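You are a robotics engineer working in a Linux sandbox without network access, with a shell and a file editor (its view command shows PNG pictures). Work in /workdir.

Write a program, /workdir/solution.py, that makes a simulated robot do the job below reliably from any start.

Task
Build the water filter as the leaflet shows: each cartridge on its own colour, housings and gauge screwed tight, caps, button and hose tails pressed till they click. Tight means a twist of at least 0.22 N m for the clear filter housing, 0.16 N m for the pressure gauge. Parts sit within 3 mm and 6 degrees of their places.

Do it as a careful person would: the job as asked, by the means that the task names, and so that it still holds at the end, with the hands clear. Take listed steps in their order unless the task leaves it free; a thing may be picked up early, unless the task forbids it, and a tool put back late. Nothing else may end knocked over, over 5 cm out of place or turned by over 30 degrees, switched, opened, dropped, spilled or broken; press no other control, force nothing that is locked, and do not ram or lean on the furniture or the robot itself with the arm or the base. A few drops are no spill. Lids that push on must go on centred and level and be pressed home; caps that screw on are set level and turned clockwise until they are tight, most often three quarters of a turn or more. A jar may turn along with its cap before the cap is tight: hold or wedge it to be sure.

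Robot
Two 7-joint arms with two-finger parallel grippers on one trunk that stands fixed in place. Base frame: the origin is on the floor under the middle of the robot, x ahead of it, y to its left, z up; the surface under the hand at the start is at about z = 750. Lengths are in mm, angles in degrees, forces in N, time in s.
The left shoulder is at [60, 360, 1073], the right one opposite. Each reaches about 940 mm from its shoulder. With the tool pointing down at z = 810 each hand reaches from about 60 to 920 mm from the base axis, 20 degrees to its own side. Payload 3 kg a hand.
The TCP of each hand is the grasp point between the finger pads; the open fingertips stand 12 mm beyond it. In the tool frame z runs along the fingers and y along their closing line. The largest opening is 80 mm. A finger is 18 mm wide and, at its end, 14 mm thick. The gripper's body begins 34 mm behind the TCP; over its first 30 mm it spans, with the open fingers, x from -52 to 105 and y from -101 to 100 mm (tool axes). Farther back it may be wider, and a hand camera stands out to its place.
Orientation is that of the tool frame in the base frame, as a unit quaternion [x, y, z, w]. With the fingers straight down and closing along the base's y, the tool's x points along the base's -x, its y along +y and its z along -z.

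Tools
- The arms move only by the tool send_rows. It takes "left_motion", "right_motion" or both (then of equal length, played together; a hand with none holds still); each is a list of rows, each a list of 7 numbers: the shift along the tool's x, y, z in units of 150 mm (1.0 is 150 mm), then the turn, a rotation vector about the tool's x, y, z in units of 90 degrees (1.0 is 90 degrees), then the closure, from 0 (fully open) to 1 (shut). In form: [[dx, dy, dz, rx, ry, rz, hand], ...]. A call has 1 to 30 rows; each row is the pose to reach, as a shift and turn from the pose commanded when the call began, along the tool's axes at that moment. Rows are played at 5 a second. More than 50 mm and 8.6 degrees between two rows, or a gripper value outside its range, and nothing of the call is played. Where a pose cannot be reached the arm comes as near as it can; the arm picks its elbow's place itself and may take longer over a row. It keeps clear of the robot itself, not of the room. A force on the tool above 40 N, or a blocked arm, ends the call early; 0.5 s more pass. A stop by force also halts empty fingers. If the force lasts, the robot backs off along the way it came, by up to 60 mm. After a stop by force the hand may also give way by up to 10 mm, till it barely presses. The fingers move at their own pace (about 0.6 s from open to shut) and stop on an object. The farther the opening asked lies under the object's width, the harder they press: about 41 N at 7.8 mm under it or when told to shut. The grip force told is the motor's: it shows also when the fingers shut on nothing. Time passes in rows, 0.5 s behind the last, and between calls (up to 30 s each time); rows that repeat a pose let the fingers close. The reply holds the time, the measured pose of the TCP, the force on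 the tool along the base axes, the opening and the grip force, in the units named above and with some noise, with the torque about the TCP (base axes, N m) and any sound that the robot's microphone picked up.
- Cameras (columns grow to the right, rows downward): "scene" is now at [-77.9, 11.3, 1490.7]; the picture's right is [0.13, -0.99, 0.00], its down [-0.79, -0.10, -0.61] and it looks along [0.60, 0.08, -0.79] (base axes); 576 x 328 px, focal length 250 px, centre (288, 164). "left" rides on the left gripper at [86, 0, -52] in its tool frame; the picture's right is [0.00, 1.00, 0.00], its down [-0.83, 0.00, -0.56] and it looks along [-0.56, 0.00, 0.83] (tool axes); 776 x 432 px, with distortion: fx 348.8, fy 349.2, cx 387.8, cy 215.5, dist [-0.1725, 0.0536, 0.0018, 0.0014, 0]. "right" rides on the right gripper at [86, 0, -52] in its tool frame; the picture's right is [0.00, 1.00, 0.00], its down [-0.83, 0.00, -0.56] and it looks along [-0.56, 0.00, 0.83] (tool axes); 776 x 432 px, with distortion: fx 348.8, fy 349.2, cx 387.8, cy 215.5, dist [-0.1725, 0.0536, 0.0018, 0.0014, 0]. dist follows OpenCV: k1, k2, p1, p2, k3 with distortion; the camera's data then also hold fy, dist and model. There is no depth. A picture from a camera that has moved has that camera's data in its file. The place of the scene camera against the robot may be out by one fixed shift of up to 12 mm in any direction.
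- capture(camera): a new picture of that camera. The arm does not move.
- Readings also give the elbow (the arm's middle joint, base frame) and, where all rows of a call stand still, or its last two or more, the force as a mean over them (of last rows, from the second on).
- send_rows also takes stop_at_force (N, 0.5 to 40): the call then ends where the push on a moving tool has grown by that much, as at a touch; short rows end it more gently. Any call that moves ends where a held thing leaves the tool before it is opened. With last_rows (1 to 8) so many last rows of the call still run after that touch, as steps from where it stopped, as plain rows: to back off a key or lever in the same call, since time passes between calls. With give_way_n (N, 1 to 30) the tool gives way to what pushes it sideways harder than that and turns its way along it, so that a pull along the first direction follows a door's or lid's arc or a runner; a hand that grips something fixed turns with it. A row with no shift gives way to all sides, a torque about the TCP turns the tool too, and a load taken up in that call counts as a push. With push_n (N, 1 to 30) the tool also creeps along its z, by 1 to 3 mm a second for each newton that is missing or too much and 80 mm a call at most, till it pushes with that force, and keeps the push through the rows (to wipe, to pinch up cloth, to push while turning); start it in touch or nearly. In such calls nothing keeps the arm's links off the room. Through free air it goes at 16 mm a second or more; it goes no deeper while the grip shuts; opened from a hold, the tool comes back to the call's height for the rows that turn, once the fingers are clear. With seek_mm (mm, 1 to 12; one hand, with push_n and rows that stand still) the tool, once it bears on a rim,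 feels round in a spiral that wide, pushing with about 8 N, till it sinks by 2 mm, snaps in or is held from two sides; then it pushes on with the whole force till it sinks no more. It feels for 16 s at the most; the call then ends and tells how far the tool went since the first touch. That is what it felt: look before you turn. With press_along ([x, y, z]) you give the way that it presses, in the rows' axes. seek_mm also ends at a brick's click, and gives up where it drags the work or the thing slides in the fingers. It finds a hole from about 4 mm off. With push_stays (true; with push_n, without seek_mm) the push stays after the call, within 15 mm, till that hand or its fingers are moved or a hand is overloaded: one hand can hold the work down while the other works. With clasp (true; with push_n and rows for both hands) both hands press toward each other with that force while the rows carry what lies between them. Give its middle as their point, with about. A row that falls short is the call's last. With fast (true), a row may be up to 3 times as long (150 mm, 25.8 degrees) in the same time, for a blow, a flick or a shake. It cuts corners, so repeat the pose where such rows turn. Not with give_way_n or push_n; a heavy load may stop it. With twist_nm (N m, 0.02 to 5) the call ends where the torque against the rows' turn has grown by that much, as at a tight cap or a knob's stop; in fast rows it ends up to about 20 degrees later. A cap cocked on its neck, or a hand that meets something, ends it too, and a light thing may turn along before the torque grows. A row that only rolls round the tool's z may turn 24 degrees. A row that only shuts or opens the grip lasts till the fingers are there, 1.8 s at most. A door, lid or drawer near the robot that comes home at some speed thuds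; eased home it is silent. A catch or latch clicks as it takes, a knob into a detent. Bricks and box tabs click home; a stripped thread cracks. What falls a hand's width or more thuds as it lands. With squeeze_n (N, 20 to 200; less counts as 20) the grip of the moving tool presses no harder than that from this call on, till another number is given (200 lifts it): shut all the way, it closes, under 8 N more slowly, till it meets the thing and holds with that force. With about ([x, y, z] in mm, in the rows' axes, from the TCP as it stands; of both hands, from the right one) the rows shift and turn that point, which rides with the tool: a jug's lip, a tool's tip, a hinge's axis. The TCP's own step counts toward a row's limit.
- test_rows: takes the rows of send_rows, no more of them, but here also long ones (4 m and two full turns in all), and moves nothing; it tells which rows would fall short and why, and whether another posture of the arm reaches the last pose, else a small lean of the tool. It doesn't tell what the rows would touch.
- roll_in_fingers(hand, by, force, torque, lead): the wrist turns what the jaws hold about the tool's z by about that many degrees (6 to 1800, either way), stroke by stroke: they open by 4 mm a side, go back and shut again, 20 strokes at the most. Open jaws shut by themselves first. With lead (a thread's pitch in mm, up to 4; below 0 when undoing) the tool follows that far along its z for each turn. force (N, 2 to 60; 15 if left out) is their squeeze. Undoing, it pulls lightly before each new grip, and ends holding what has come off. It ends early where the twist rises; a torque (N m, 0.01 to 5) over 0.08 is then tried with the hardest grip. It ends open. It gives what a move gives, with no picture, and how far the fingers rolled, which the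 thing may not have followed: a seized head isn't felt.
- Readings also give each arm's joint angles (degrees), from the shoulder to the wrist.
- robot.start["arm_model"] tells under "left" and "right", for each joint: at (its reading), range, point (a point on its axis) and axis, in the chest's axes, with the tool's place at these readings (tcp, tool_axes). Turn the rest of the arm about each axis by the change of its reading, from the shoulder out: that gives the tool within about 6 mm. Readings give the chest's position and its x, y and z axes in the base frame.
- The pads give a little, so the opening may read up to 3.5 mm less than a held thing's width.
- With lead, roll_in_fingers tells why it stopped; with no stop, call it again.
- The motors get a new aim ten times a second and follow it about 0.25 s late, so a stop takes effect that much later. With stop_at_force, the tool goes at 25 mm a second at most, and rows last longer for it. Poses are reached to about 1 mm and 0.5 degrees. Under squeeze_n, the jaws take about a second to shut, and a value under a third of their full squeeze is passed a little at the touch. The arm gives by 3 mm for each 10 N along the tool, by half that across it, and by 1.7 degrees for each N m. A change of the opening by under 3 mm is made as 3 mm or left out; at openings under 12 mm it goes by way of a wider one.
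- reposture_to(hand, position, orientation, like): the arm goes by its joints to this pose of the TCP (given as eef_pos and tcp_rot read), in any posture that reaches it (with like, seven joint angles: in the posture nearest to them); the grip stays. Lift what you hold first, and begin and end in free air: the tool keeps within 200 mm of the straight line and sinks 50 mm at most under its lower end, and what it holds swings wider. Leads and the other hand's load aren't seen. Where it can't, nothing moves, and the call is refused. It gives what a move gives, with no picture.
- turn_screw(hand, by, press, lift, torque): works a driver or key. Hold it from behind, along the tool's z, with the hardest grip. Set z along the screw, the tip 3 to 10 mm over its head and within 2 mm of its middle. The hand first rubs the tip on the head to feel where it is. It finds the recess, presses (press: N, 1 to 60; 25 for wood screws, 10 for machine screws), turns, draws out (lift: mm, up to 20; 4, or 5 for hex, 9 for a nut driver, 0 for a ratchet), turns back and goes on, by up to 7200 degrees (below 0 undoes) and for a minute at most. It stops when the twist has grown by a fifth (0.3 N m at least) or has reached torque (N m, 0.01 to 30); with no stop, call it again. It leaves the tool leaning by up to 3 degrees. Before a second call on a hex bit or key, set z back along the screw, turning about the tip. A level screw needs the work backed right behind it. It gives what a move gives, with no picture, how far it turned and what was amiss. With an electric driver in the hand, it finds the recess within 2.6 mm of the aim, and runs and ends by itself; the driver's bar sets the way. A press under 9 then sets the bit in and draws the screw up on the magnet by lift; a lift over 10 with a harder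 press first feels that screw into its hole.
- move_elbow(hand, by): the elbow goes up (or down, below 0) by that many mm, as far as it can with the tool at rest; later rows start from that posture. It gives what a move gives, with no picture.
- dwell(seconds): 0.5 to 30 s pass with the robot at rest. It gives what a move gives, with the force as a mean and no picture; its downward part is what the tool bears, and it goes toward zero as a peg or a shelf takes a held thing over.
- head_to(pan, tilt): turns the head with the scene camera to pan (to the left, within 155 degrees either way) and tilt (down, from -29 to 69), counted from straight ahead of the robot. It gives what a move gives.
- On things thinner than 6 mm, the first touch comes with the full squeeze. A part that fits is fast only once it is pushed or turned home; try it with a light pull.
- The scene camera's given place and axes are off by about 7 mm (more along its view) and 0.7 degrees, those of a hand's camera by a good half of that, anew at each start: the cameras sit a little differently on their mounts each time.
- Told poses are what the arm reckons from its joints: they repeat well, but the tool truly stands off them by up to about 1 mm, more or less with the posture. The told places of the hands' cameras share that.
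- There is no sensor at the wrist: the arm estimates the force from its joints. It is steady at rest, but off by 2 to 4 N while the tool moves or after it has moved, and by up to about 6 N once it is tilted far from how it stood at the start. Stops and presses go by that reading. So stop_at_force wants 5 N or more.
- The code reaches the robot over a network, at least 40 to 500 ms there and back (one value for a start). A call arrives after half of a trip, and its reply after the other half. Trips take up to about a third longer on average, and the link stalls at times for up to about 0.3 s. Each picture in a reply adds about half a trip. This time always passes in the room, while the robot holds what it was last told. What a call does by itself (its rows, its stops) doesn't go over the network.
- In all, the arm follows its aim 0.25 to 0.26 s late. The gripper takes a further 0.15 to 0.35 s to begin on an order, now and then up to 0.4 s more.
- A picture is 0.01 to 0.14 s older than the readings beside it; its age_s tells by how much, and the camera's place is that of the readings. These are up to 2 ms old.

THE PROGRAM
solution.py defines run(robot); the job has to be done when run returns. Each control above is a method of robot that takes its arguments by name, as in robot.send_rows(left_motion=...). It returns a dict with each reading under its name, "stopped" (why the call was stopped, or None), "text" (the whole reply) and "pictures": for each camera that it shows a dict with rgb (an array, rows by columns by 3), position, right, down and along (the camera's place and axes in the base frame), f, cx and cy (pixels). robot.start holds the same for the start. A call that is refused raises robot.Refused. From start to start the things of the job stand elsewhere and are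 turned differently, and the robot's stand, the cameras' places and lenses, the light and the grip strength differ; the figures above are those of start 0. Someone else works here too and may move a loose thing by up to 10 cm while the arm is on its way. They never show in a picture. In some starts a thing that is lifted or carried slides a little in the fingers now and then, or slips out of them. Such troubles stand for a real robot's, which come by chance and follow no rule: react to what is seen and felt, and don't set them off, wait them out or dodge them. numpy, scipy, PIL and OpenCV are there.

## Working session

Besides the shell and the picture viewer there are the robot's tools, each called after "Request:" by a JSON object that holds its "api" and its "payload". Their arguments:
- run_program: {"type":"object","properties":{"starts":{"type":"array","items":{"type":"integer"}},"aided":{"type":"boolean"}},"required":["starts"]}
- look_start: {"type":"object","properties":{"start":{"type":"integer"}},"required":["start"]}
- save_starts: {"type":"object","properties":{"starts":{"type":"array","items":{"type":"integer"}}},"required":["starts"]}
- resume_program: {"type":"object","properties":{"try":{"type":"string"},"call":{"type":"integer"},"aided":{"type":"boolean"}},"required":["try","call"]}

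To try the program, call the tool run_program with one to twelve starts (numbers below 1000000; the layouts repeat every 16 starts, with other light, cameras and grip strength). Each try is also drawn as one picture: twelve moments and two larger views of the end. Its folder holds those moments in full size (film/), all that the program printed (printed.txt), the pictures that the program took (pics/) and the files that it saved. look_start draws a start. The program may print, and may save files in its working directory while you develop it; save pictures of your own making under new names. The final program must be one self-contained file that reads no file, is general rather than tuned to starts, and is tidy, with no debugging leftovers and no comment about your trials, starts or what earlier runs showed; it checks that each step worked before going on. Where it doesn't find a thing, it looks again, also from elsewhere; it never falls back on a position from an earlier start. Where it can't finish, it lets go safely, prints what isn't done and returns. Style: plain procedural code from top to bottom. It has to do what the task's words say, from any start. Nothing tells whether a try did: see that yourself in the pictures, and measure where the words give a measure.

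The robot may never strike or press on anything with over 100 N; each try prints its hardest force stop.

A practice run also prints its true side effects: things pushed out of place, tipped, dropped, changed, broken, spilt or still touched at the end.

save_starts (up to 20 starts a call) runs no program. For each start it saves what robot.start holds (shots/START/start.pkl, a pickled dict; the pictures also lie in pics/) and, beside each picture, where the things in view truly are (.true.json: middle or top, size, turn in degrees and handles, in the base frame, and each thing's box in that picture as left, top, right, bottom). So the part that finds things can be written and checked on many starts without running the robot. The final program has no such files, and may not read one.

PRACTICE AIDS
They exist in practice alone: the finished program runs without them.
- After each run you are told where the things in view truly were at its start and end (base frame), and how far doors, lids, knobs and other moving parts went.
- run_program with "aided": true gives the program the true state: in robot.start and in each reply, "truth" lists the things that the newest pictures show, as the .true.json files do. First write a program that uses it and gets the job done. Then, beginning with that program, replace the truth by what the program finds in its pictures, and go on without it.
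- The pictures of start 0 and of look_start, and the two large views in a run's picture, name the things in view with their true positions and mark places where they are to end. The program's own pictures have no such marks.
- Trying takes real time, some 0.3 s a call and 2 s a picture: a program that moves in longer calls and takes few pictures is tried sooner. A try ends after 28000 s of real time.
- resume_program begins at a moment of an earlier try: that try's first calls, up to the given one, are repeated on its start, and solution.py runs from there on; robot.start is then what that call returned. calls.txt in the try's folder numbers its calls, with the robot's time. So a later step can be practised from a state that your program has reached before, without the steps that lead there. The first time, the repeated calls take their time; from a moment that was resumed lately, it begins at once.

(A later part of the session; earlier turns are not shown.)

```bash
cd /workdir; cat src/d_cam.py src/e_model.py
```

```text
# ---------------------------------------------------------------- cameras

def make_view(picture, hand=None):
    """A picture with its camera. For a hand camera the tool's pose at the moment of the picture is kept."""
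    view = dict(hand=hand, rgb=picture["rgb"], smooth=cv2.GaussianBlur(picture["rgb"].astype(np.float32), (0, 0), 0.7),
                told=np.array(picture["position"], float),
                told_axes=Rotation.from_matrix(np.array([picture[k] for k in ("right", "down", "along")]).T).as_matrix(),
                focal=np.array([picture["f"], picture.get("fy", picture["f"])]),
                centre=np.array([picture["cx"], picture["cy"]]) - 0.5,
                dist=np.array(picture.get("dist", np.zeros(5)), float))
    if hand:
        place, axes = S["mount"][hand]
        view["tool_axes"] = view["told_axes"] @ axes.T
        view["tcp"] = view["told"] - view["tool_axes"] @ place
        view["gap"] = float(reading(hand, "opening"))
    return correct(view, S["fix"].get(hand, np.zeros(6)))


def correct(view, fix):
    """Shift (mm) and turn (degrees) the camera from its told place, in its own axes."""
    view["eye"] = view["told"] + view["told_axes"] @ fix[:3]
    view["axes"] = view["told_axes"] @ from_rotvec(fix[3:])
    return view


def project(view, points):
    """Pixels of points (..., 3); what is behind the camera or far aside gets a place outside the picture."""
    c = (points - view["eye"]) @ view["axes"]
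    z = np.maximum(c[..., 2], 1e-3)
    x, y = np.clip(c[..., 0] / z, -3, 3), np.clip(c[..., 1] / z, -3, 3)
    k1, k2, p1, p2, _ = view["dist"]
    r2 = x * x + y * y
    bend = 1 + k1 * r2 + k2 * r2 * r2
    return np.stack([x * bend + 2 * p1 * x * y + p2 * (r2 + 2 * x * x),
                     y * bend + p1 * (r2 + 2 * y * y) + 2 * p2 * x * y], -1) * view["focal"] + view["centre"]


def in_picture(view, px, border=4):
    return ((px > border) & (px < np.array(view["rgb"].shape[1::-1]) - 1 - border)).all(-1)


def camera_rays(view, pixels):
    k = np.array([[view["focal"][0], 0, view["centre"][0]], [0, view["focal"][1], view["centre"][1]], [0, 0, 1]])
    flat = cv2.undistortPointsIter(np.array(pixels, float).reshape(-1, 1, 2), k, view["dist"], None, None,
                                   (cv2.TERM_CRITERIA_COUNT, 25, 0))[:, 0]
    return unit(np.hstack([flat, np.ones((len(flat), 1))]))


def rays(view, pixels):
    return camera_rays(view, pixels) @ view["axes"].T


def on_level(view, pixels, z):
    """Where the pixels' rays meet the level z."""
    d = rays(view, pixels)
    return view["eye"] + d * ((z - view["eye"][2]) / np.minimum(d[:, 2], -1e-3))[:, None]


def meet(eye_a, ray_a, eye_b, ray_b):
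    """For pairs of rays: their miss as an angle, and the point where they come closest."""
    normal, span = np.cross(ray_a, ray_b), eye_b - eye_a
    size = np.maximum((normal * normal).sum(-1), 1e-9)
    far_a, far_b = (np.cross(span, ray_b) * normal).sum(-1) / size, (np.cross(span, ray_a) * normal).sum(-1) / size
    miss = (span * normal).sum(-1) / np.sqrt(size) / np.maximum(np.hypot(far_a, far_b), 50)
    return miss, (eye_a + ray_a * far_a[:, None] + eye_b + ray_b * far_b[:, None]) / 2


def matched_rays(views):
    """Features seen in two pictures: the numbers of the pictures and the rays in the cameras' axes."""
    sift, found = cv2.SIFT_create(1500, contrastThreshold=0.012, enable_precise_upscale=True), []
    for view in views:
        keys, looks = sift.detectAndCompute(cv2.cvtColor(view["rgb"], cv2.COLOR_RGB2GRAY), None)
        keep = [i for i, key in enumerate(keys) if key.size < 14]
        found.append((camera_rays(view, [keys[i].pt for i in keep]), looks[keep]))
    pairs = []
    for i, a in enumerate(views):
        for j, b in enumerate(views[:i]):
            if np.linalg.norm(a["eye"] - b["eye"]) < 40:
                continue
            best = cv2.BFMatcher().knnMatch(found[i][1], found[j][1], k=2)
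            good = np.array([(m.queryIdx, m.trainIdx) for m, n in best if m.distance < 0.75 * n.distance], int).reshape(-1, 2)
            ray_a, ray_b = found[i][0][good[:, 0]], found[j][0][good[:, 1]]
            miss, points = meet(a["eye"], ray_a @ a["axes"].T, b["eye"], ray_b @ b["axes"].T)
            keep = (np.abs(miss) < 0.035) & (points[:, 2] > 700) & (points[:, 2] < np.minimum(a["eye"], b["eye"])[2] - 90)
            keep &= ((ray_a @ a["axes"].T) * (ray_b @ b["axes"].T)).sum(1) < 0.99
            pairs += [(i, j, *ra, *rb) for ra, rb in zip(ray_a[keep], ray_b[keep])]
    pairs = np.array(pairs).reshape(-1, 8)
    return pairs[:, 0].astype(int), pairs[:, 1].astype(int), pairs[:, 2:5], pairs[:, 5:]


def sample(image, pixels):
    pixels = np.asarray(pixels, np.float32)
    flat = pixels.reshape(-1, 2)
    flat = np.pad(flat, ((0, -len(flat) % 512 or 512 * (len(flat) == 0)), (0, 0))).reshape(-1, 512, 2)
    values = cv2.remap(image, flat, None, cv2.INTER_LINEAR, borderMode=cv2.BORDER_REPLICATE)
    return values.reshape((-1,) + image.shape[2:])[:pixels.size // 2].reshape(pixels.shape[:-1] + image.shape[2:])


def edge_pixels(view, edges):
    """Pixels and outward normals of edge points, each given as (point, step along the edge, step outward)."""
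    px = project(view, edges)
    normal = unit(px[:, 1] - px[:, 0])[:, ::-1] * [1, -1]
    return px[:, 0], normal * np.sign(((px[:, 2] - px[:, 0]) * normal).sum(1))[:, None]


def pad_edges(view):
    """The four edges of each black finger pad that the hand's own camera sees well."""
    along, edges = np.linspace(0, 1, 8)[:, None], []
    for side in (-1, 1):
        for a, b, out in (((8.34, 9.41, -3.6), (8.34, 9.41, 7.9), (0, 1, 0)), ((6.3, 8.06, -5.56), (-6.3, 8.06, -5.56), (0, 1, 0)),
                          ((8.34, 2.5, 9.94), (8.34, 7.9, 9.94), (0, 0, 1)), ((-8.34, 1.5, -5.56), (-8.34, 6.6, -5.56), (-1, 0, 0))):
            p = np.array(a) * (1 - along) + np.array(b) * along + [0, view["gap"] / 2, 0]
            edges.append(np.stack([p, p + 0.02 * (np.array(b) - a), p + 0.3 * np.array(out)], 1) * [1, side, 1])
    return edge_pixels(view, view["tcp"] + np.concatenate(edges) @ view["tool_axes"].T)


def find_pads(views):
    """Where the pads' edges are in the mean of one hand's pictures, in which all but the fingers is blurred."""
    grey = cv2.GaussianBlur(np.mean([view["rgb"].mean(2) for view in views], 0).astype(np.float32) + 1, (0, 0), 1)
    shifts = np.stack(np.meshgrid(np.arange(-45, 46.0), np.arange(-45, 46.0)), -1).reshape(-1, 1, 2)
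    steps, found = np.arange(-7, 7.01, 0.25), []
    for px, normal in zip(*(np.split(a, 2) for a in pad_edges(views[0]))):
        bright = lambda out: np.log(sample(grey, px + shifts + out * normal))
        px = px + shifts[(np.minimum(bright(2.5) - bright(-2.5), 0.7) - 0.5 * bright(-4)).mean(1).argmax()]
        profile = sample(grey, px[:, None] + normal[:, None] * steps[:, None])
        found.append(px + normal * peak_centre(profile[:, 4:] - profile[:, :-4], steps[2:-2])[:, None])
    return np.concatenate(found)


def peak_centre(strength, steps, best=None):
    """For each row, the middle of its highest (or the given) peak."""
    best = strength.argmax(1) if best is None else best
    weight = np.maximum(strength - 0.6 * strength[np.arange(len(best)), best, None], 0) + 1e-9
    weight = weight * (np.abs(steps - steps[best, None]) < 2.1)
    return (weight * steps).sum(1) / weight.sum(1)


def calibrate(views):
    """Find how the hand cameras really sit, from features seen in several pictures and from the finger pads."""
    i, j, ray_a, ray_b = matched_rays(views)
    told, axes = np.array([v["told"] for v in views]), np.array([v["told_axes"] for v in views])
    hand_of = np.array([HANDS.index(v["hand"]) for v in views])
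    own = [[v for v in views if v["hand"] == hand] for hand in HANDS]
    pads = [find_pads(group) for group in own]

    def misses(x):
        fixes = x[:12].reshape(2, 6)[hand_of] + x[12:].reshape(-1, 6)
        eyes, turned = told + np.einsum("nij,nj->ni", axes, fixes[:, :3]), axes @ from_rotvec(fixes[:, 3:])
        miss, points = meet(eyes[i], np.einsum("nij,nj->ni", turned[i], ray_a), eyes[j], np.einsum("nij,nj->ni", turned[j], ray_b))
        rows = [350 * miss]
        for group, found, fix in zip(own, pads, x[:12].reshape(2, 6)):
            px, normal = pad_edges(correct(group[0], fix))
            rows.append(((found - px) * normal).sum(1))
        return np.concatenate(rows), points

    spread = np.r_[np.tile([3, 3, 4, 0.3, 0.3, 0.3], 2), np.tile([0.3, 0.3, 0.3, 0.03, 0.03, 0.03], len(views))]
    x = np.zeros(len(spread))
    for n, scale in enumerate((15, 10, 6, 4, 3, 2, 1.5, 1, 0.7, 0.7, 0.7, 0.7)):
        miss, points = misses(x)
        if n % 4 == 0:
            jac = np.stack([(misses(x + 0.05 * e)[0] - miss) / 0.05 for e in np.eye(len(x))], 1)
        weight = 1 / (scale ** 2 + miss ** 2)
        x -= np.linalg.solve(jac.T @ (jac * weight[:, None]) + np.diag(spread ** -2), jac.T @ (weight * miss) + x / spread ** 2)
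    for group, hand, fix in zip(own, HANDS, x[:12].reshape(2, 6)):
        S["fix"][hand] = fix
        for view in group:
            correct(view, fix)
    return points[np.abs(miss[:len(i)]) < 0.7]



# ---------------------------------------------------------------- the things' shapes

TABLE_Z, MAT_Z = 750.0, 757.0
# Round parts, from the socket up, as tubes: colour, inner radius, outer radius, from, to.
SHAPES = {
    "button": [("yellow", 0, 9.65, 0.4, 16.5), ("hole", 0, 3.8, 0, 0.4)],
    "tail": [("brass", 0, 8.55, 0.2, 16.2), ("brass", 0, 4.8, 16.2, 31.4), ("brass", 0, 4.1, 31.4, 36), ("hole", 0, 4.2, 0, 0.2)],
    "gauge": [("steel", 0, 18.4, 12.5, 27.8), ("white", 0, 18.2, 27.8, 28.1), ("brass", 0, 10.5, 0, 12.5)],
    "ring": [("red", 23.1, 27.45, 0.7, 4.4)],
    "cap": [("green", 0, 12.55, 0.2, 13.3), ("hole", 0, 5, 0, 0.2)],
    "housing": [("pale", 0, 18.3, 135.7, 151.7), ("pale", 23, 27.9, 0.7, 13.4), ("clear", 0, 27, 13.4, 135.7)],
    "pin": [("wood", 0, 4.3, 0, 8)],
}
COLOURS = ("white", "black", "orange")
for colour in COLOURS:
    SHAPES[colour] = [(colour, 0, 16, 7, 92), (colour, 0, 16.45, 92, 98.8), ("steel", 0, 5, 98.8, 105.8),
                      ("white" if colour == "white" else "steel", 0, 16.1, 0.4, 7), ("hole", 0, 6, 0, 0.4)]
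# The base in its own axes: half length, half width, corner radius and height of the slab, and what stands on it.
HALF_X, HALF_Y, CORNER, SLAB = 134.4, 65.3, 20.0, 30.0
BOSSES = {"white": (-85.0, 21.0), "black": (0.0, 21.0), "orange": (85.0, 21.0)}
PEGS = {"in": (-107.0, -43.0), "gauge": (-42.5, -43.0), "button": (42.5, -43.0), "out": (107.0, -43.0)}
BOSS_TOP, SPIGOT_TOP, PEG_TOP = 46.0, 66.0, 40.0


def new_thing(kind, p, rot):
    """A thing: p is the middle of its foot or socket, and the last column of rot is its axis."""
    return dict(kind=kind, p=np.array(p, float), rot=np.array(rot, float), state="loose")


def height_of(kind):
    return max(tube[-1] for tube in own_tubes(kind))


def radius_of(kind):
    return max(tube[4] for tube in own_tubes(kind))


def middle(thing):
    return thing["p"] + thing["rot"][:, 2] * height_of(thing["kind"]) / 2


def own_tubes(kind):
    """Colour, x, y, inner radius, outer radius, from, to."""
    if kind != "base":
        return [(c, 0, 0, *sizes) for c, *sizes in SHAPES[kind]]
    tubes = [("blue", x * (HALF_X - CORNER), y * (HALF_Y - CORNER), 0, CORNER, 2.2, SLAB - 1) for x in (-1, 1) for y in (-1, 1)]
    for colour, (x, y) in BOSSES.items():
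        tubes += [("white", x, y, 0, 21.7, SLAB + 1, BOSS_TOP - 0.6), (colour, x, y, 0, 18.3, BOSS_TOP - 0.6, BOSS_TOP),
                  (colour, x, y, 0, 5.7, BOSS_TOP, SPIGOT_TOP - 0.6)]
    return tubes + [({"gauge": "brass", "button": "white"}.get(name, "steel"), x, y, 0, 3.3, SLAB, PEG_TOP - 0.6)
                    for name, (x, y) in PEGS.items()]


def lowest(thing):
    axis = thing["rot"][:, 2]
    return thing["p"][2] + min(min(z0 * axis[2], z1 * axis[2]) - outer * np.hypot(*axis[:2])
                               for _, _, _, _, outer, z0, z1 in own_tubes(thing["kind"]))


def finger_boxes(gap):
    """Lower and upper corners in the tool's axes."""
    half = gap / 2
    boxes = [((-9, half, -6), (9, half + 14.5, 12)), ((-10, half + 8, -14), (10, half + 21, -5)),
             ((-11, half + 11, -34), (11, half + 27, -14))]
    return boxes + [((a[0], -b[1], a[2]), (b[0], -a[1], b[2])) for a, b in boxes]


def solids(things, clear_too=False):
    """The tubes (colour, foot, axis, radii, length) and boxes (colour, place, axes, corners) of these things."""
    tubes, boxes = [], []
    for thing in things:
        p, rot = thing["p"], thing["rot"]
        tubes += [(c, p + rot @ (x, y, z0), rot[:, 2], inner, outer, z1 - z0)
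                  for c, x, y, inner, outer, z0, z1 in own_tubes(thing["kind"]) if clear_too or c != "clear"]
        if thing["kind"] == "base":
            boxes += [("blue", p, rot, (-x, -y, 2.2), (x, y, SLAB - 1)) for x, y in ((HALF_X, HALF_Y - CORNER), (HALF_X - CORNER, HALF_Y))]
    return tubes, boxes


def cast(eye, targets, tubes, boxes):
    """For rays from the eye through the targets: the number of the first solid met (-1: none) and how far it is."""
    d, far = unit(targets - eye), [np.full((len(targets), 1), 1e6)]
    with np.errstate(invalid="ignore", divide="ignore"):
        if tubes:
            foot, axis, inner, outer, length = (np.array(column) for column in list(zip(*tubes))[1:])
            o = eye - foot
            oz, dz = (o * axis).sum(1), d @ axis.T
            a, b, c = 1 - dz * dz + 1e-14, d @ o.T - oz * dz, (o * o).sum(1) - oz * oz
            root, hole = np.sqrt(b * b - a * (c - outer ** 2)), np.sqrt(b * b - a * (c - inner ** 2))
            enter = np.maximum((-b - root) / a, np.minimum(-oz / dz, (length - oz) / dz))
            leave = np.minimum((-b + root) / a, np.maximum(-oz / dz, (length - oz) / dz))
            enter = np.where((enter > (-b - hole) / a) & (enter < (-b + hole) / a), (-b + hole) / a, enter)
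            far.append(np.where((enter < leave) & (enter > 0), enter, np.inf))
        if boxes:
            p, rot, low, high = (np.array(column, float) for column in list(zip(*boxes))[1:])
            o, e = np.einsum("bi,bij->jb", eye - p, rot)[:, None], d @ rot.transpose(2, 1, 0)
            one, two = (low.T[:, None] - o) / e, (high.T[:, None] - o) / e
            enter, leave = np.minimum(one, two).max(0), np.maximum(one, two).min(0)
            far.append(np.where((enter < leave) & (enter > 0), enter, np.inf))
    far = np.hstack(far)
    return far.argmin(1) - 1, far.min(1)
```

```bash
cd /workdir; cat src/f_fit.py src/g_find.py
```

```text
# ---------------------------------------------------------------- fitting shapes to pictures

# Bounds of log(red / green), log(green / blue) and log(brightness), with the mat as the measure of the light.
TINTS = {
    "blue": (-1.3, -0.2, -1.1, -0.28, -1.5, 1.2), "green": (-1.5, -0.25, 0.2, 1.5, -1.5, 1.2),
    "red": (0.7, 2.0, -0.2, 0.45, -1.5, 1.2), "orange": (0.38, 0.9, 0.45, 1.8, -1.2, 1.2),
    "yellow": (0.0, 0.37, 0.58, 2.6, -1.0, 1.2), "brass": (0.0, 0.47, 0.58, 2.4, -1.3, 1.2),
    "white": (-0.06, 0.18, -0.12, 0.22, -0.05, 1.5), "black": (-0.1, 0.25, -0.2, 0.25, -3.0, -0.55),
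    "steel": (-0.15, 0.2, -0.15, 0.3, -0.7, 1.2), "mat": (-0.22, 0.0, -0.2, 0.08, -0.9, 0.45),
    "clear": (-0.32, -0.15, -0.22, 0.0, -0.6, 0.5), "olive": (-0.14, 0.03, 0.03, 0.2, -0.5, 0.5),
    "pale": (-0.13, 0.18, -0.13, 0.22, 0.05, 1.5), "wood": (0.1, 0.6, 0.15, 0.7, -1.0, 1.0), "hole": (-2, 2, -2, 3, -3.0, -0.6),
}
SOFTNESS = np.array([0.1, 0.12, 0.3])


def tints_at(view, px):
    rgb = sample(view["smooth"], px) * S["gain"].get(view["hand"], 1.0) + 6
    return np.log(np.stack([rgb[..., 0] / rgb[..., 1], rgb[..., 1] / rgb[..., 2], rgb.mean(-1) / 96], -1))


def likeness(tints, bounds):
    bounds = np.asarray(bounds)
    return np.clip((np.minimum(tints - bounds[..., ::2], bounds[..., 1::2] - tints) / SOFTNESS).min(-1) + 0.5, 0, 1)


def balance(views, spot):
    """Set each camera's gains so that the mat round this spot gets its usual colour."""
    points = spot + np.stack(np.meshgrid(np.arange(-120, 60, 6), np.arange(-300, 330, 6), 0), -1).reshape(-1, 3)
    for hand in {view["hand"] for view in views}:
        rgb = np.concatenate([sample(view["smooth"], project(view, points))[in_picture(view, project(view, points))]
                              for view in views if view["hand"] == hand]) + 1
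        grey = np.abs(np.log(rgb[:, 0] / rgb[:, 2]) + 0.2) < 0.35
        S["gain"][hand] = np.array([80, 90, 100]) / np.median(rgb[grey] if grey.any() else rgb, 0)


def screens(view, things):
    """The solids that may hide something from this camera: the things and its own fingers."""
    tubes, boxes = solids(things)
    return tubes, boxes + [("finger", view["tcp"], view["tool_axes"], np.subtract(low, 1.0), np.add(high, 1.0))
                           for low, high in finger_boxes(view["gap"])]


def edge_points(eye, tubes, boxes):
    """Points on the rims and sides of solids, with the edge's direction and the solid's number."""
    points, along, owner = [], [], []
    for n, (_, foot, axis, inner, outer, length) in enumerate(tubes):
        toward, side, _ = frame(axis, eye - foot + 1e-3).T
        for radius in (inner, outer)[inner == 0:]:
            angle = np.linspace(0, 2 * np.pi, int(10 + radius), endpoint=False)[:, None] + 0.1
            for z in (0, length)[length < 1:]:
                points.append(foot + axis * z + radius * (toward * np.cos(angle) + side * np.sin(angle)))
                along.append(side * np.cos(angle) - toward * np.sin(angle))
        steps, lean = np.arange(2, length - 1, 2.5 + length / 25)[:, None], min(outer / abs((eye - foot) @ toward), 1)
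        for sign in (-1, 1):
            points.append(foot + axis * steps + outer * (toward * lean + side * sign * np.sqrt(1 - lean ** 2)))
            along.append(axis + 0 * steps)
        owner += [n] * (sum(map(len, points)) - len(owner))
    for n, (_, p, rot, low, high) in enumerate(boxes):
        k = int(high[0] == HALF_X)
        steps = np.arange(low[k] + 4, high[k], 9.0)[:, None]
        for across in (low[1 - k], high[1 - k]):
            for z in (low[2], high[2]):
                points.append(p + rot[:, k] * steps + rot[:, 1 - k] * across + rot[:, 2] * z)
                along.append(rot[:, k] + 0 * steps)
        owner += [n - len(boxes)] * (sum(map(len, points)) - len(owner))
    return np.concatenate(points), np.concatenate(along), np.array(owner)


def outline(view, thing, hiding):
    """The thing's edges that this camera sees: points, outward normals, colours, and which of them are mere shading."""
    tubes, boxes = solids([thing])
    points, along, owner = edge_points(view["eye"], tubes, boxes)
    keep = in_picture(view, project(view, points), 6)
    points, along, owner = points[keep], along[keep], owner[keep]
    tubes, boxes = tubes + hiding[0], hiding[1] + boxes
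    owner = owner % (len(tubes) + len(boxes))
    colours = np.array([solid[0] for solid in tubes + boxes] + ["none"])
    far, normal = np.linalg.norm(points - view["eye"], axis=1), unit(np.cross(along, points - view["eye"]))
    aside = normal * (far / view["focal"][0])[:, None]
    met, depth = cast(view["eye"], np.concatenate([points + k * aside for k in (-0.4, 0.4, -2.5, 2.5)]), tubes, boxes)
    met, depth = met.reshape(4, -1), depth.reshape(4, -1)
    flip = met[0] != owner
    met, normal = np.where(flip, met[[1, 0, 3, 2]], met), np.where(flip[:, None], -normal, normal)
    seen, hidden = colours[met], far - np.where(flip, depth[[1, 0]], depth[:2])
    crease = (met == owner).all(0) & (hidden < 1.5).all(0) & (thing["kind"] not in ("base", "ring"))
    keep = (met[0] == owner) & (seen[0] != seen[1]) & (hidden[1] < 3) & (seen[2] == seen[0]) & (seen[3] != "finger") | crease
    return points[keep], normal[keep], seen[0][keep], (crease | (seen[0] == "steel"))[keep]


def measure(view, points, normal, colours, shading, reach):
    """For each edge point: how far out (mm) the picture has the edge, px per mm there, and how well it shows (0 to 1)."""
    px = project(view, points)
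    out = project(view, points + normal) - px
    scale, steps = np.linalg.norm(out, axis=1), np.arange(-reach - 2, reach + 2.1, 0.5)
    line_px = px[:, None] + (out / scale[:, None])[:, None] * steps[:, None]
    like = likeness(tints_at(view, line_px), np.array([TINTS[c] for c in colours])[:, None])
    rgb = sample(view["smooth"], line_px)
    slope = np.linalg.norm(rgb[:, 5:-3] - rgb[:, 3:-5], axis=-1)
    contrast = np.linalg.norm(rgb[:, 6:-2] - rgb[:, 2:-6], axis=-1) / (np.linalg.norm(rgb[:, 4:-4], axis=-1) + 20)
    beyond = np.where(shading[:, None], np.where(colours[:, None] == "steel", 0.7, like[:, 8:]), 1.15 - like[:, 8:])
    worth = np.minimum(contrast, 0.25) * 4 * (0.15 + like[:, :-8]) * beyond / 1.32
    steps, rows = steps[4:-4], np.arange(len(px))
    best = (worth * np.exp(-0.5 * (steps / reach) ** 2) * (slope + 1) ** 0.3).argmax(1)
    best = np.where(np.abs(steps - steps[best, None]) < 1.1, slope, 0).argmax(1)
    return peak_centre(slope, steps, best) / scale, scale, worth[rows, best]


def others(thing, view):
    """The solids in front of which or behind which the thing may lie in this view."""
    span = lambda one: np.degrees((height_of(one["kind"]) / 2 + (125 if one["kind"] == "base" else 30))
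                                  / np.linalg.norm(middle(one) - view["eye"]))
    return screens(view, [other for other in S["things"] if other is not thing and span(other) + span(thing)
                          > angle_between(middle(other) - view["eye"], middle(thing) - view["eye"])])


def displace(thing, pivot, shift, rot):
    thing["p"], thing["rot"] = pivot + shift + rot @ (thing["p"] - pivot), rot @ thing["rot"]


def fit(thing, views, spread, axes=np.eye(3), reaches=(8, 5, 3, 2, 2)):
    """Move the thing so that its edges lie on the pictures' edges. The spread (mm and degrees, in these axes) tells
    how far it may be from where it is thought to be. Notes the share of its outline that was found, and the evidence."""
    hiding, whole = [others(thing, view) for view in views], np.zeros(6)
    both = np.kron(np.eye(2), axes)
    prior = both @ np.diag(np.array(spread, float) ** -2) @ both.T
    thing.update(score=0.0, evidence=0.0)
    for reach in reaches:
        pivot, rows = middle(thing), [np.zeros((0, 9))]
        for view, screen in zip(views, hiding):
            points, normal, colours, shading = outline(view, thing, screen)
            if len(points):
                out, scale, worth = measure(view, points, normal, colours, shading, reach)
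                jac = np.hstack([normal, np.radians(np.cross(points - pivot, normal))])
                rows.append(np.column_stack([jac * scale[:, None], out * scale, worth, shading]))
        rows, step = np.concatenate(rows), np.zeros(6)
        jac, miss, worth, clear = rows[:, :6], rows[:, 6], rows[:, 7], rows[:, 8] == 0
        if clear.sum() < 6:
            return thing
        for width in (1.0, 0.6, 0.4, 0.3):
            weight = worth / (1 + ((miss - jac @ step) / (width * reach)) ** 2) ** 2
            step = np.linalg.solve(jac.T @ (jac * weight[:, None]) + prior, jac.T @ (weight * miss) - prior @ whole)
        displace(thing, pivot, step[:3], from_rotvec(step[3:]))
        whole += step
    found = worth * np.exp(-0.5 * (miss - jac @ step) ** 2)
    thing.update(score=float(found[clear].mean()), evidence=float((found - np.where(clear, 0.3, 0.12)).sum()))
    return thing


# ---------------------------------------------------------------- finding things

CELL = 3.0
LEVELS = np.array([761.0, 771.0, 783.0, 840.0, 897.0])
# The ways a thing can rest: the tilt of its axis and the number of headings to try.
RESTS = {"base": [(0, 72)], "ring": [(0, 1)], "pin": [(0, 1)], "cap": [(0, 1), (90, 6)], "button": [(0, 1), (90, 6)],
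         "tail": [(100, 18), (0, 1)], "gauge": [(0, 1), (57, 12), (90, 12)], "housing": [(90, 60), (0, 1)],
         **{colour: [(0, 1), (90, 36)] for colour in COLOURS}}


def cells(low, high):
    """A grid over the bench between two corners."""
    return np.stack(np.meshgrid(np.arange(low[0], high[0], CELL), np.arange(low[1], high[1], CELL), indexing="ij"), -1)


def at_level(xy, z):
    return np.concatenate([xy, np.full(np.shape(xy)[:-1] + (1,), z)], -1)


def covered(view):
    """Where the picture shows the fingers or a known thing."""
    mask = np.zeros(view["rgb"].shape[:2], np.uint8)
    tubes, boxes = screens(view, S["things"])
    shapes = [p + np.stack(np.meshgrid(*np.linspace(low, high, 5).T), -1).reshape(-1, 3) @ rot.T
              for _, p, rot, low, high in boxes]
    for _, foot, axis, _, outer, length in tubes:
        rim = foot + outer * heading(np.arange(0, 360, 30)) @ frame(axis, [0.6, 0.7, 0.1]).T
        shapes.append(np.concatenate([rim, rim + axis * length]))
    for points in shapes:
        px = project(view, points)
        if in_picture(view, px, -60).any():
            cv2.fillConvexPoly(mask, cv2.convexHull(px[in_picture(view, px, -200)].astype(np.int32)), 1)
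    return mask


def votes(views, xy, colour, level):
    """For each cell, how well the pictures agree that this colour is there at this height."""
    total, count = np.zeros((2,) + xy.shape[:2], np.float32)
    for view in views:
        px = project(view, at_level(xy, level))
        seen = in_picture(view, px) & (sample(covered(view), px) == 0)
        tints = tints_at(view, px[seen])
        total[seen] += likeness(tints, TINTS[colour]) + (likeness(tints, TINTS["olive"]) if colour == "clear" else 0)
        count[seen] += 1
    return total / np.maximum(count, min(len(views), 2))


def resting(kind, xy, tilt, bearing):
    thing = new_thing(kind, np.zeros(3), turn(UP, bearing) @ turn([0, 1, 0], tilt))
    thing["p"] += np.r_[xy - middle(thing)[:2], MAT_Z + 7 * (kind == "ring") - lowest(thing)]
    return thing


def stencils(thing):
    """The thing's colours as seen from above, each with its level, as kernels: above 0 inside, below 0 round about."""
    lying_housing = thing["kind"] == "housing" and thing["rot"][2, 2] < 0.5
    tubes, boxes = solids([thing], lying_housing)
    half = int((165 if boxes else height_of(thing["kind"]) / 2 + 40) / CELL) * CELL
    grid = cells((-half, -half), (half + 1, half + 1))
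    met, far = cast(np.array([0.1, 0.1, 2e4]), at_level(grid, MAT_Z).reshape(-1, 3), tubes, boxes)
    met, top = met.reshape(len(grid), -1), 2e4 - far.reshape(len(grid), -1)
    colours = np.array([solid[0] for solid in tubes + boxes] + ["none"])[met]
    for colour in set(colours.ravel()) - {"none", "steel", "hole"}:
        inside = (colours == colour).astype(np.uint8)
        grown = [cv2.dilate(inside, cv2.getStructuringElement(cv2.MORPH_ELLIPSE, (k, k))) for k in (3, 9)]
        band, z = grown[1] - grown[0], np.median(top[inside > 0]) - (22 if lying_housing else 7)
        if inside.sum() > 4:
            yield colour, LEVELS[np.abs(LEVELS - z).argmin()], inside / inside.sum() - band / band.sum()


def guesses(views, xy, kind):
    """Spot by spot, the likeliest first: the poses from which to fit a thing of this kind."""
    maps, poses, scores = {}, [], []
    for tilt, number in RESTS[kind]:
        kernels = list(stencils(resting(kind, np.zeros(2), tilt, 0)))
        maps.update({key[:2]: votes(views, xy, *key[:2]) for key in kernels if key[:2] not in maps})
        for bearing in np.arange(number) * 360 / number:
            size = len(kernels[0][2])
            spin = cv2.getRotationMatrix2D((size // 2, size // 2), bearing, 1)
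            shares = [cv2.filter2D(maps[colour, level], -1, cv2.warpAffine(kernel, spin, (size, size)))
                      for colour, level, kernel in kernels]
            scores.append((np.mean(shares, 0) + np.min(shares, 0)) / 2)
            poses.append((tilt, bearing))
    scores = np.array(scores)
    best = scores.max(0)
    for _, p, rot, low, high in S["leaflet"]:
        local = (at_level(xy, MAT_Z) - p) @ rot
        best[(local[..., 2] < high[2] + 15) & (local[..., 1] > low[1] + 20) & (local[..., 1] < high[1] - 20)] = -1
    while best.max() > 0.06:
        apart = np.linalg.norm(xy - xy.reshape(-1, 2)[best.argmax()], axis=-1)
        local, spots, starts = scores[:, apart < 10], xy[apart < 10], []
        for tilt, number in RESTS[kind]:
            own = [k for k, pose in enumerate(poses) if pose[0] == tilt]
            first, ways = int(local[own].max(1).argmax()), 2 if number > 12 else 6
            starts += [resting(kind, spots[local[k].argmax()], *poses[k])
                       for k in {own[(first + number * i // ways) % number] for i in range(ways)} if local[k].max() > 0.4 * local.max()]
        yield starts
        best[apart < 18] = -1


def best_views(thing, views):
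    """The nearest pictures that have the thing in them."""
    seen = [view for view in views if in_picture(view, project(view, middle(thing)), 12)
            and np.linalg.norm(view["eye"] - middle(thing)) < 650]
    return sorted(seen, key=lambda view: np.linalg.norm(view["eye"] - middle(thing)))[:4]


def inside(thing, point):
    local = (point - middle(thing)) @ thing["rot"]
    if thing["kind"] == "base":
        return abs(local[0]) < HALF_X and abs(local[1]) < HALF_Y and local[2] < 0
    return np.hypot(*local[:2]) < radius_of(thing["kind"]) and abs(local[2]) < height_of(thing["kind"]) / 2 + 2


def plausible(thing):
    """Whether a thing could rest like this: not in the air, not in the bench, and not inside another."""
    if not TABLE_Z - 5 < lowest(thing) < MAT_Z + (16 if thing["kind"] == "ring" else 6):
        return False
    return not any(inside(other, middle(thing)) or inside(thing, middle(other)) for other in S["things"] if other["kind"] != "pin")


def find(views, xy, kind, wanted):
    """Note up to so many more things of this kind that these pictures show over this grid, the clearest first."""
    spread, tried = (10, 10, 3, 1, 1, 5) if kind == "base" else (8, 8, 5, 15, 15, 15), []
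    for _, starts in zip(range(3 * wanted + 3), guesses(views, xy, kind) if wanted else ()):
        tried += [fit(thing, best_views(thing, views), spread, reaches=(9, 7, 5, 3, 2))
                  for thing in starts if len(best_views(thing, views)) > 1]
    S["tried"] = tried  #DEV
    taken = []
    for thing in sorted(tried, key=lambda thing: -thing["evidence"]):
        if len(taken) < wanted and thing["evidence"] > 3 and thing["score"] > 0.33 and plausible(thing):
            taken.append(thing)
            S["things"].append(thing)
    return taken


def find_leaflet(points):
    """The leaflet on its stand, as the leaning plane on which most of the raised features lie."""
    points, best, dice = points[points[:, 2] > 815], [], np.random.default_rng(0)
    for _ in range(300 * (len(points) > 30)):
        a, b, c = dice.choice(points, 3)
        normal = unit(np.cross(b - a, c - a))
        on = points[np.abs((points - a) @ normal) < 4]
        best = on if len(on) > len(best) and 0.3 < abs(normal[2]) < 0.7 else best
    if len(best) > 25:
        centre = best.mean(0)
        normal = np.linalg.svd(best - centre, full_matrices=False)[2][2]
        axes = frame(normal * np.sign(normal[2]), UP)
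        left, right = np.percentile((best - centre) @ axes[:, 1], [2, 98])
        foot, across = (TABLE_Z - centre[2]) / axes[2, 0], (left + right) / 2
        S["leaflet"] = [("leaflet", centre, axes, (foot, across - 235, -5), (foot + 310, across + 235, 8))]
```

```bash
cd /workdir; cat ld.py ov.py t11.py e5.py pm.py; cat v/truth.txt | head -60
```

```text
import os;os.environ['OMP_NUM_THREADS']=os.environ['OPENBLAS_NUM_THREADS']='1'
import pickle,time,sys,glob
exec(''.join(open(f).read() for f in sorted(glob.glob('/workdir/src/[a-y]_*.py'))))
cv2.setNumThreads(0);np.set_printoptions(precision=2,suppress=True,linewidth=170)
def say(*a): print(*[round(x,2) if isinstance(x,float) else x for x in a])
MOUNT=(np.array([86.4,0,-52.1]),np.array([[0,1,0],[-.827,0,-.5622],[-.5622,0,.827]]).T)
def load(run):
    d=pickle.load(open(glob.glob(f'/workdir/runs/{run}')[-1]+'/pics.pkl','rb'))
    st=d['start']
    S.clear()
    S.update(reading=st,aim={},gap={h:80. for h in HANDS},chest=np.array(st['chest position']),arms={h:{k:np.array(v) for k,v in st['arm_model'][h].items()} for h in HANDS},fix={},gain={},things=[],leaflet=[],mount={h:MOUNT for h in HANDS})
    V=[];T={}
    for e in d['pics']:
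        S['reading']=e['r']
        v=make_view(e['pic'],e['cam'] if e['cam']!='scene' else None);v['n']=e['n'];v['r']=e['r'];V.append(v)
        for t in e['truth'] or []: T[(t['name'],tuple(t['centre']))]=t
    return V,list(T.values()),d
import os
def survey_of(run,V): return [v for v in V if v['hand'] and v['gap']>70][:10 if run[:3]=='006' else 14]
def loadc(run):
    V,T,d=load(run);f='/workdir/v/fix_'+run.replace('*','')+'.pkl'
    if os.path.exists(f): S['fix'],S['pts']=pickle.load(open(f,'rb'))
    else:
        S['pts']=calibrate(survey_of(run,V));pickle.dump((S['fix'],S['pts']),open(f,'wb'))
    for v in V:
        if v['hand']: correct(v,S['fix'][v['hand']])
    return V,T,d
KN={'blue':'base','red':'ring','white':'white','black':'black','orange':'orange','brass':'tail','yellow':'button','pressure':'gauge','green':'cap','clear':'housing'}
def truth_things(T):
    out=[]
    for t in T:
        k=KN.get(t['name'].split()[0])
        if k is None or not any(w in t['name'] for w in('filter','seal','cartr','tail','button','gauge','end cap')) or 'board' in t['name']: continue
        h=66 if k=='base' else height_of(k)
        th=new_thing(k,np.array(t['centre'])-[0,0,h/2],turn(UP,t['yaw']+(90 if k=='base' else 0)-0));th['t']=t
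        if k=='base': th['rot']=turn(UP,t['yaw'])
        out.append(th)
    return out
exec(open('/workdir/ov.py').read())

NEW=[f'017_start{n}' for n in (96,97,98,100,102,103,109,111)]
OLD=[f'006_start{n}' for n in range(48,64)]
def loadt(run):
    V,T,d=loadc(run);S['things'],S['gain']=pickle.load(open(f'/workdir/v/things_{run}.pkl','rb'));find_leaflet(S['pts']);return V,T,d
def tilt(t): return angle_between(t['rot'][:,2],UP)
def true_of(g,TT):
    c=[t for t in TT if t['kind']==g['kind']]
    return min(c,key=lambda t:np.linalg.norm(np.array(t['t']['centre'])-middle(g)))['t'] if c else None
def pmap(f,L):
    import multiprocessing as mp
    with mp.Pool(2) as p: return p.map(f,L,1)
# overlay helper: crops round things with the model's visible edges
def crop(view,group,size=230,draw=True,margin=1.15,txt='',span=None,up=True):
    th=group[0];c=middle(th);far=np.linalg.norm(c-view['eye'])
    r=span or (150 if th['kind']=='base' else np.hypot(height_of(th['kind'])/2,max(t[2] for t in SHAPES[th['kind']])))*margin
    # re-projected virtual pinhole camera looking straight at the thing
    z=unit(c-view['eye']); x=np.cross(z,UP) if abs(z[2])<.995 else view['axes'][:,0]; A=frame(z,x)
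    g=(np.arange(size)-size/2+.5)/size*2*r; X,Y=np.meshgrid(g,g)
    P=c+X[...,None]*A[:,0]+Y[...,None]*A[:,1]
    px=project(view,P).astype(np.float32)
    im=cv2.remap(view['rgb'],px,None,cv2.INTER_CUBIC)
    im=(255*(im/255.)**.75).astype(np.uint8)[...,::-1].copy()
    if draw:
        try:
            pts,nor,col,sh=outline(view,th,others(th,view))
            q=(pts-view['eye'])@A; uv=q[:,:2]/q[:,2:]*far/(2*r)*size+size/2-.5
            for u,k in zip(uv,sh): cv2.circle(im,(int(u[0]*16),int(u[1]*16)),12,(255,255,0) if k else (255,0,255),-1,cv2.LINE_AA,4)
        except Exception as e: print(e)
    cv2.putText(im,txt or f"{th['kind']} {far:.0f}",(2,11),0,.38,(0,255,255),1)
    return im
def sheet(ims,cols,f='v/a.png'):
    ims=list(ims)
    while len(ims)%cols: ims.append(np.zeros_like(ims[0]))
    cv2.imwrite('/workdir/'+f,np.vstack([np.hstack(ims[i:i+cols]) for i in range(0,len(ims),cols)]))
from ld import *
COUNT=dict(base=1,ring=3,cap=3,orange=1,black=1,housing=3,white=1,button=1,gauge=1,tail=2,pin=3)
def detect(run):
    V,T,d=loadc(run);TT=truth_things(T);out=''
    H=survey_of(run,V)
    b=[t for t in TT if t['kind']=='base'][0]
    t0=time.time()
    balance(H,np.array([b['p'][0]-40,50,757.]))
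    grid=cells((235,-520),(930,700));find_leaflet(S['pts']); rows=[]
    for k,n in COUNT.items():
        t1=time.time();got=find(H,grid,k,n)
        rest=[(t['evidence'],t['score']) for t in S['tried'] if all(np.linalg.norm(middle(t)-middle(g))>15 for g in got) and plausible(t)]
        s=''
        for g in got:
            t=true_of(g,TT); s+=f" | {g['score']:.2f}/{g['evidence']:.0f}"
            if t:
                e=middle(g)-t['centre'];dt=tilt(g)-t['tilt']
                if (np.abs(e).max()>TOL or abs(dt)>4*TOL) and not (k=='housing' and g['score']>.38 and np.abs(e).max()>90): s+=f" BAD {middle(g).round(0)} e{e.round(1)} t{tilt(g):.0f}/{t['tilt']}"
                if np.abs(e).max()<20: rows.append((k,*e,dt,g['score'],g['evidence']))
        nx=max(rest+[(0,0)]); rows.append(('next '+k,0,0,0,0,nx[1],nx[0]))
        if 'BAD' in s or (len(got)<n and k!='pin') or VERB>1: out+=f"{run[-3:]} {k} {len(got)}/{n}{s} next {nx[1]:.2f}/{nx[0]:.0f} {time.time()-t1:.1f}s\n"
    print(out,end='',flush=True)
    pickle.dump((S['things'],S['gain']),open(f'v/things_{run}.pkl','wb'))
    return rows,time.time()-t0
if __name__=='__main__':
    VERB=int(sys.argv[1]);TOL=float(sys.argv[2])
    runs=sum([NEW if a=='new' else OLD if a=='old' else [r for r in NEW+OLD if r.endswith('t'+a)] for a in sys.argv[3:]],[])
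    res=pmap(detect,runs);R=sum([r[0] for r in res],[]);print('time',np.mean([r[1] for r in res]))
    for k in COUNT:
        a=np.array([r[1:] for r in R if r[0]==k]);nx=np.array([r[1:] for r in R if r[0]=='next '+k])
        if len(a): print(k,len(a),'med',np.median(a,0),'mad',1.5*np.median(np.abs(a-np.median(a,0)),0)[:4],'min',a.min(0)[4:],'next',nx.max(0)[4:])
CAM=np.array([86.4,0,-52.1]); AL=np.array([-.5622,0,.827])
def goto(h,p,R,mm=2):
    q,m=postures(h,p,R)
    if m[0]<mm: say('unreach',h,p,m[0]); return False
    try: go_joints(h,np.array(p,float),R,q[0])
    except Trouble as e: say(e); return False
    return True
def lk(h,t,yaw,lean,d):
    R=tool_down(yaw,lean); p=np.array(t)-R@(CAM+AL*d)
    if goto(h,p,R): call('capture',camera=h)
def run(robot):
    begin(robot); rng=np.random.default_rng(int(os.getcwd().split('start')[-1]))
    T=robot.start['truth']
    for h in HANDS: goto(h,[300,520*SIDE[h],1120],DOWN)
    for h in HANDS:
        s=SIDE[h]
        for x,y,yaw,lean,d in ((420,490,0,24,390),(400,250,80,12,380),(500,110,-20,20,360),(450,40,-60,0,400),(640,130,30,10,400),(680,430,10,12,400),(540,360,-100,24,370)):
            lk(h,[x,y*s,757],yaw*s,lean,d)
        goto(h,[300,520*s,1120],DOWN)
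    T={(t['name'],tuple(t['centre'])):t for e in DEV['pics'] for t in e['truth']}
    T=[t for t in T.values() if any(w in t['name'] for w in('base','hous','seal','cartr','tail','button','gauge','end cap'))]
    tall=[np.array(t['centre']) for t in T if 'hous' in t['name'] and t['centre'][2]>820]
    for h in HANDS:
        L=[t for t in T if (t['centre'][1]>60)==(h=='left') and t['centre'][0]<690]
        L.sort(key=lambda t:rng.random()-('base' in t['name'])-.3*('gauge' in t['name'])-(3<t['tilt']<80)+.3*('ring' in t['name']))
        L=L[:5];L.sort(key=lambda t:t['centre'][1]); high=False
        for t in L:
            for yaw in (rng.uniform(-90,-30),rng.uniform(20,70)):
                p=np.array(t['centre'])+[0,0,100]; p[2]=max(p[2],965 if tall else 905)
                R=tool_down(yaw*SIDE[h]); p-=R[:,0]*(86-(p[2]+52-t['centre'][2])*.6)
                if postures(h,p,R)[1][0]<10: continue
                if not high: goto(h,p+[0,0,90],R); high=True
                move(h,p,R,settle=1); call('capture',camera=h)
        move(h,aimed_pose(h)[0]+[0,0,100]); goto(h,[300,520*SIDE[h],1120],DOWN)
    save_pics()
    call('head_to',pan=150,tilt=-20)
    for h in HANDS: goto(h,[250,620*SIDE[h],1200],tool_down(90*SIDE[h],-40))
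# pm.py run cols scale n... : montage of the pictures of these calls (rotated 180 for hand cameras)
import sys,pickle,cv2,numpy as np,glob
ims=[];cols,sc=int(sys.argv[1]),float(sys.argv[2])
for a in sys.argv[3:]:
    if 'start' in a: d={e['n']:e for e in pickle.load(open(glob.glob(f'/workdir/runs/{a}')[-1]+'/pics.pkl','rb'))['pics']};continue
    e=d[int(a)];im=e['pic']['rgb'][...,::-1];im=cv2.resize(im,(int(776*sc),int(432*sc)),interpolation=cv2.INTER_AREA)
    im=(255*(im/255.)**.8).astype('u1');cv2.putText(im,f"{a} {e['cam']}",(3,14),0,.5,(0,255,255));ims.append(im)
while len(ims)%cols: ims.append(0*ims[0])
cv2.imwrite('/workdir/v/a.png',np.vstack([np.hstack(ims[i:i+cols]) for i in range(0,len(ims),cols)]))
-- 0 16
   black carbon cartr [601, 307, 810] -173 0 [757, 863]  [33.0, 33.0, 106.0]
   blue filter base   [564, 43, 790] 95 0 [757, 823]  [270.0, 132.0, 66.0]
   brass hose tail    [333, -34, 761] -178 83 [750, 773]  [18.0, 18.0, 36.0]
   brass hose tail    [434, -84, 766] -46 100 [752, 779]  [18.0, 18.0, 36.0]
   clear filter housi [354, 384, 784] -15 90 [752, 816]  [54.0, 54.0, 152.0]
   clear filter housi [374, 119, 784] -124 90 [746, 823]  [54.0, 54.0, 152.0]
   green end cap      [367, -102, 764] 37 0 [757, 771]  [26.0, 26.0, 14.0]
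   green end cap      [493, -142, 764] -58 0 [757, 771]  [26.0, 26.0, 14.0]
   green end cap      [663, -138, 757] 153 0 [750, 764]  [26.0, 26.0, 14.0]
   orange resin cartr [418, 19, 810] 58 0 [757, 863]  [33.0, 33.0, 106.0]
   pressure gauge     [337, -332, 766] 172 57 [738, 795]  [38.0, 38.0, 29.0]
   red sealing ring   [398, -250, 772] -90 0 [769, 774]  [56.0, 56.0, 5.0]
   red sealing ring   [490, -250, 772] -90 0 [769, 774]  [56.0, 56.0, 5.0]
   red sealing ring   [582, -250, 772] -90 0 [769, 774]  [56.0, 56.0, 5.0]
   white sediment car [423, 427, 810] 132 0 [757, 863]  [33.0, 33.0, 106.0]
   yellow air vent bu [386, 319, 766] 132 0 [757, 774]  [20.0, 20.0, 17.0]
-- 1 16
   black carbon cartr [701, 192, 810] 42 0 [757, 863]  [33.0, 33.0, 106.0]
   blue filter base   [698, 3, 789] 87 2 [754, 824]  [270.0, 132.0, 66.0]
   brass hose tail    [503, 10, 766] 149 100 [752, 779]  [18.0, 18.0, 36.0]
   brass hose tail    [580, 72, 766] 59 100 [752, 779]  [18.0, 18.0, 36.0]
   clear filter housi [469, 345, 783] -10 85 [747, 820]  [54.0, 54.0, 152.0]
   clear filter housi [583, 326, 784] 104 90 [752, 816]  [54.0, 54.0, 152.0]
   green end cap      [436, 78, 763] 64 32 [747, 778]  [26.0, 26.0, 14.0]
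   green end cap      [587, -209, 764] 21 0 [757, 771]  [26.0, 26.0, 14.0]
   green end cap      [692, -191, 764] -113 0 [757, 771]  [26.0, 26.0, 14.0]
   orange resin cartr [449, 211, 810] 144 0 [757, 863]  [33.0, 33.0, 106.0]
   pressure gauge     [506, -74, 772] 164 0 [757, 786]  [38.0, 38.0, 29.0]
   red sealing ring   [486, -343, 772] -91 0 [769, 774]  [56.0, 56.0, 5.0]
   red sealing ring   [578, -345, 772] -91 0 [769, 774]  [56.0, 56.0, 5.0]
   red sealing ring   [670, -347, 772] -91 0 [769, 774]  [56.0, 56.0, 5.0]
   white sediment car [571, 193, 810] -9 0 [757, 863]  [33.0, 33.0, 106.0]
   yellow air vent bu [519, -194, 766] -16 0 [757, 774]  [20.0, 20.0, 17.0]
-- 2 16
   black carbon cartr [653, 174, 803] 50 0 [750, 856]  
   blue filter base   [525, 12, 790] -91 0 [757, 823]  
   brass hose tail    [358, 280, 766] 53 100 [752, 779]  
   brass hose tail    [417, -134, 766] 47 100 [752, 779]  
   clear filter housi [362, 72, 784] 55 90 [752, 817]  
   clear filter housi [455, 357, 784] -17 90 [752, 817]  
   clear filter housi [580, 422, 782] 143 86 [747, 817]  
   green end cap      [336, -21, 763] 94 35 [749, 777]  
   green end cap      [443, -177, 764] 54 0 [757, 771]  
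   green end cap      [660, -205, 757] -16 0 [750, 764]  
   orange resin cartr [540, 202, 810] 25 0 [757, 863]  
   pressure gauge     [414, -57, 772] -146 0 [757, 786]  
   red sealing ring   [390, -296, 772] -91 0 [769, 774]  
   red sealing ring   [482, -297, 772] -91 0 [769, 774]  
   red sealing ring   [574, -298, 772] -91 0 [769, 774]  
   white sediment car [539, 351, 810] -83 0 [757, 863]  
-- 3 16
   black carbon cartr [640, 255, 810] -176 0 [757, 863]  
   blue filter base   [528, 74, 790] -91 0 [757, 823]  
   brass hose tail    [386, 25, 766] 116 100 [752, 779]  
   brass hose tail    [433, 74, 766] 148 100 [752, 779]  
   clear filter housi [371, 317, 785] 33 90 [749, 820]  
   clear filter housi [500, 378, 784] 82 90 [746, 822]  
   green end cap      [364, -193, 764] -124 0 [757, 771]  
   green end cap      [419, -60, 764] 6 0 [757, 771]  
```

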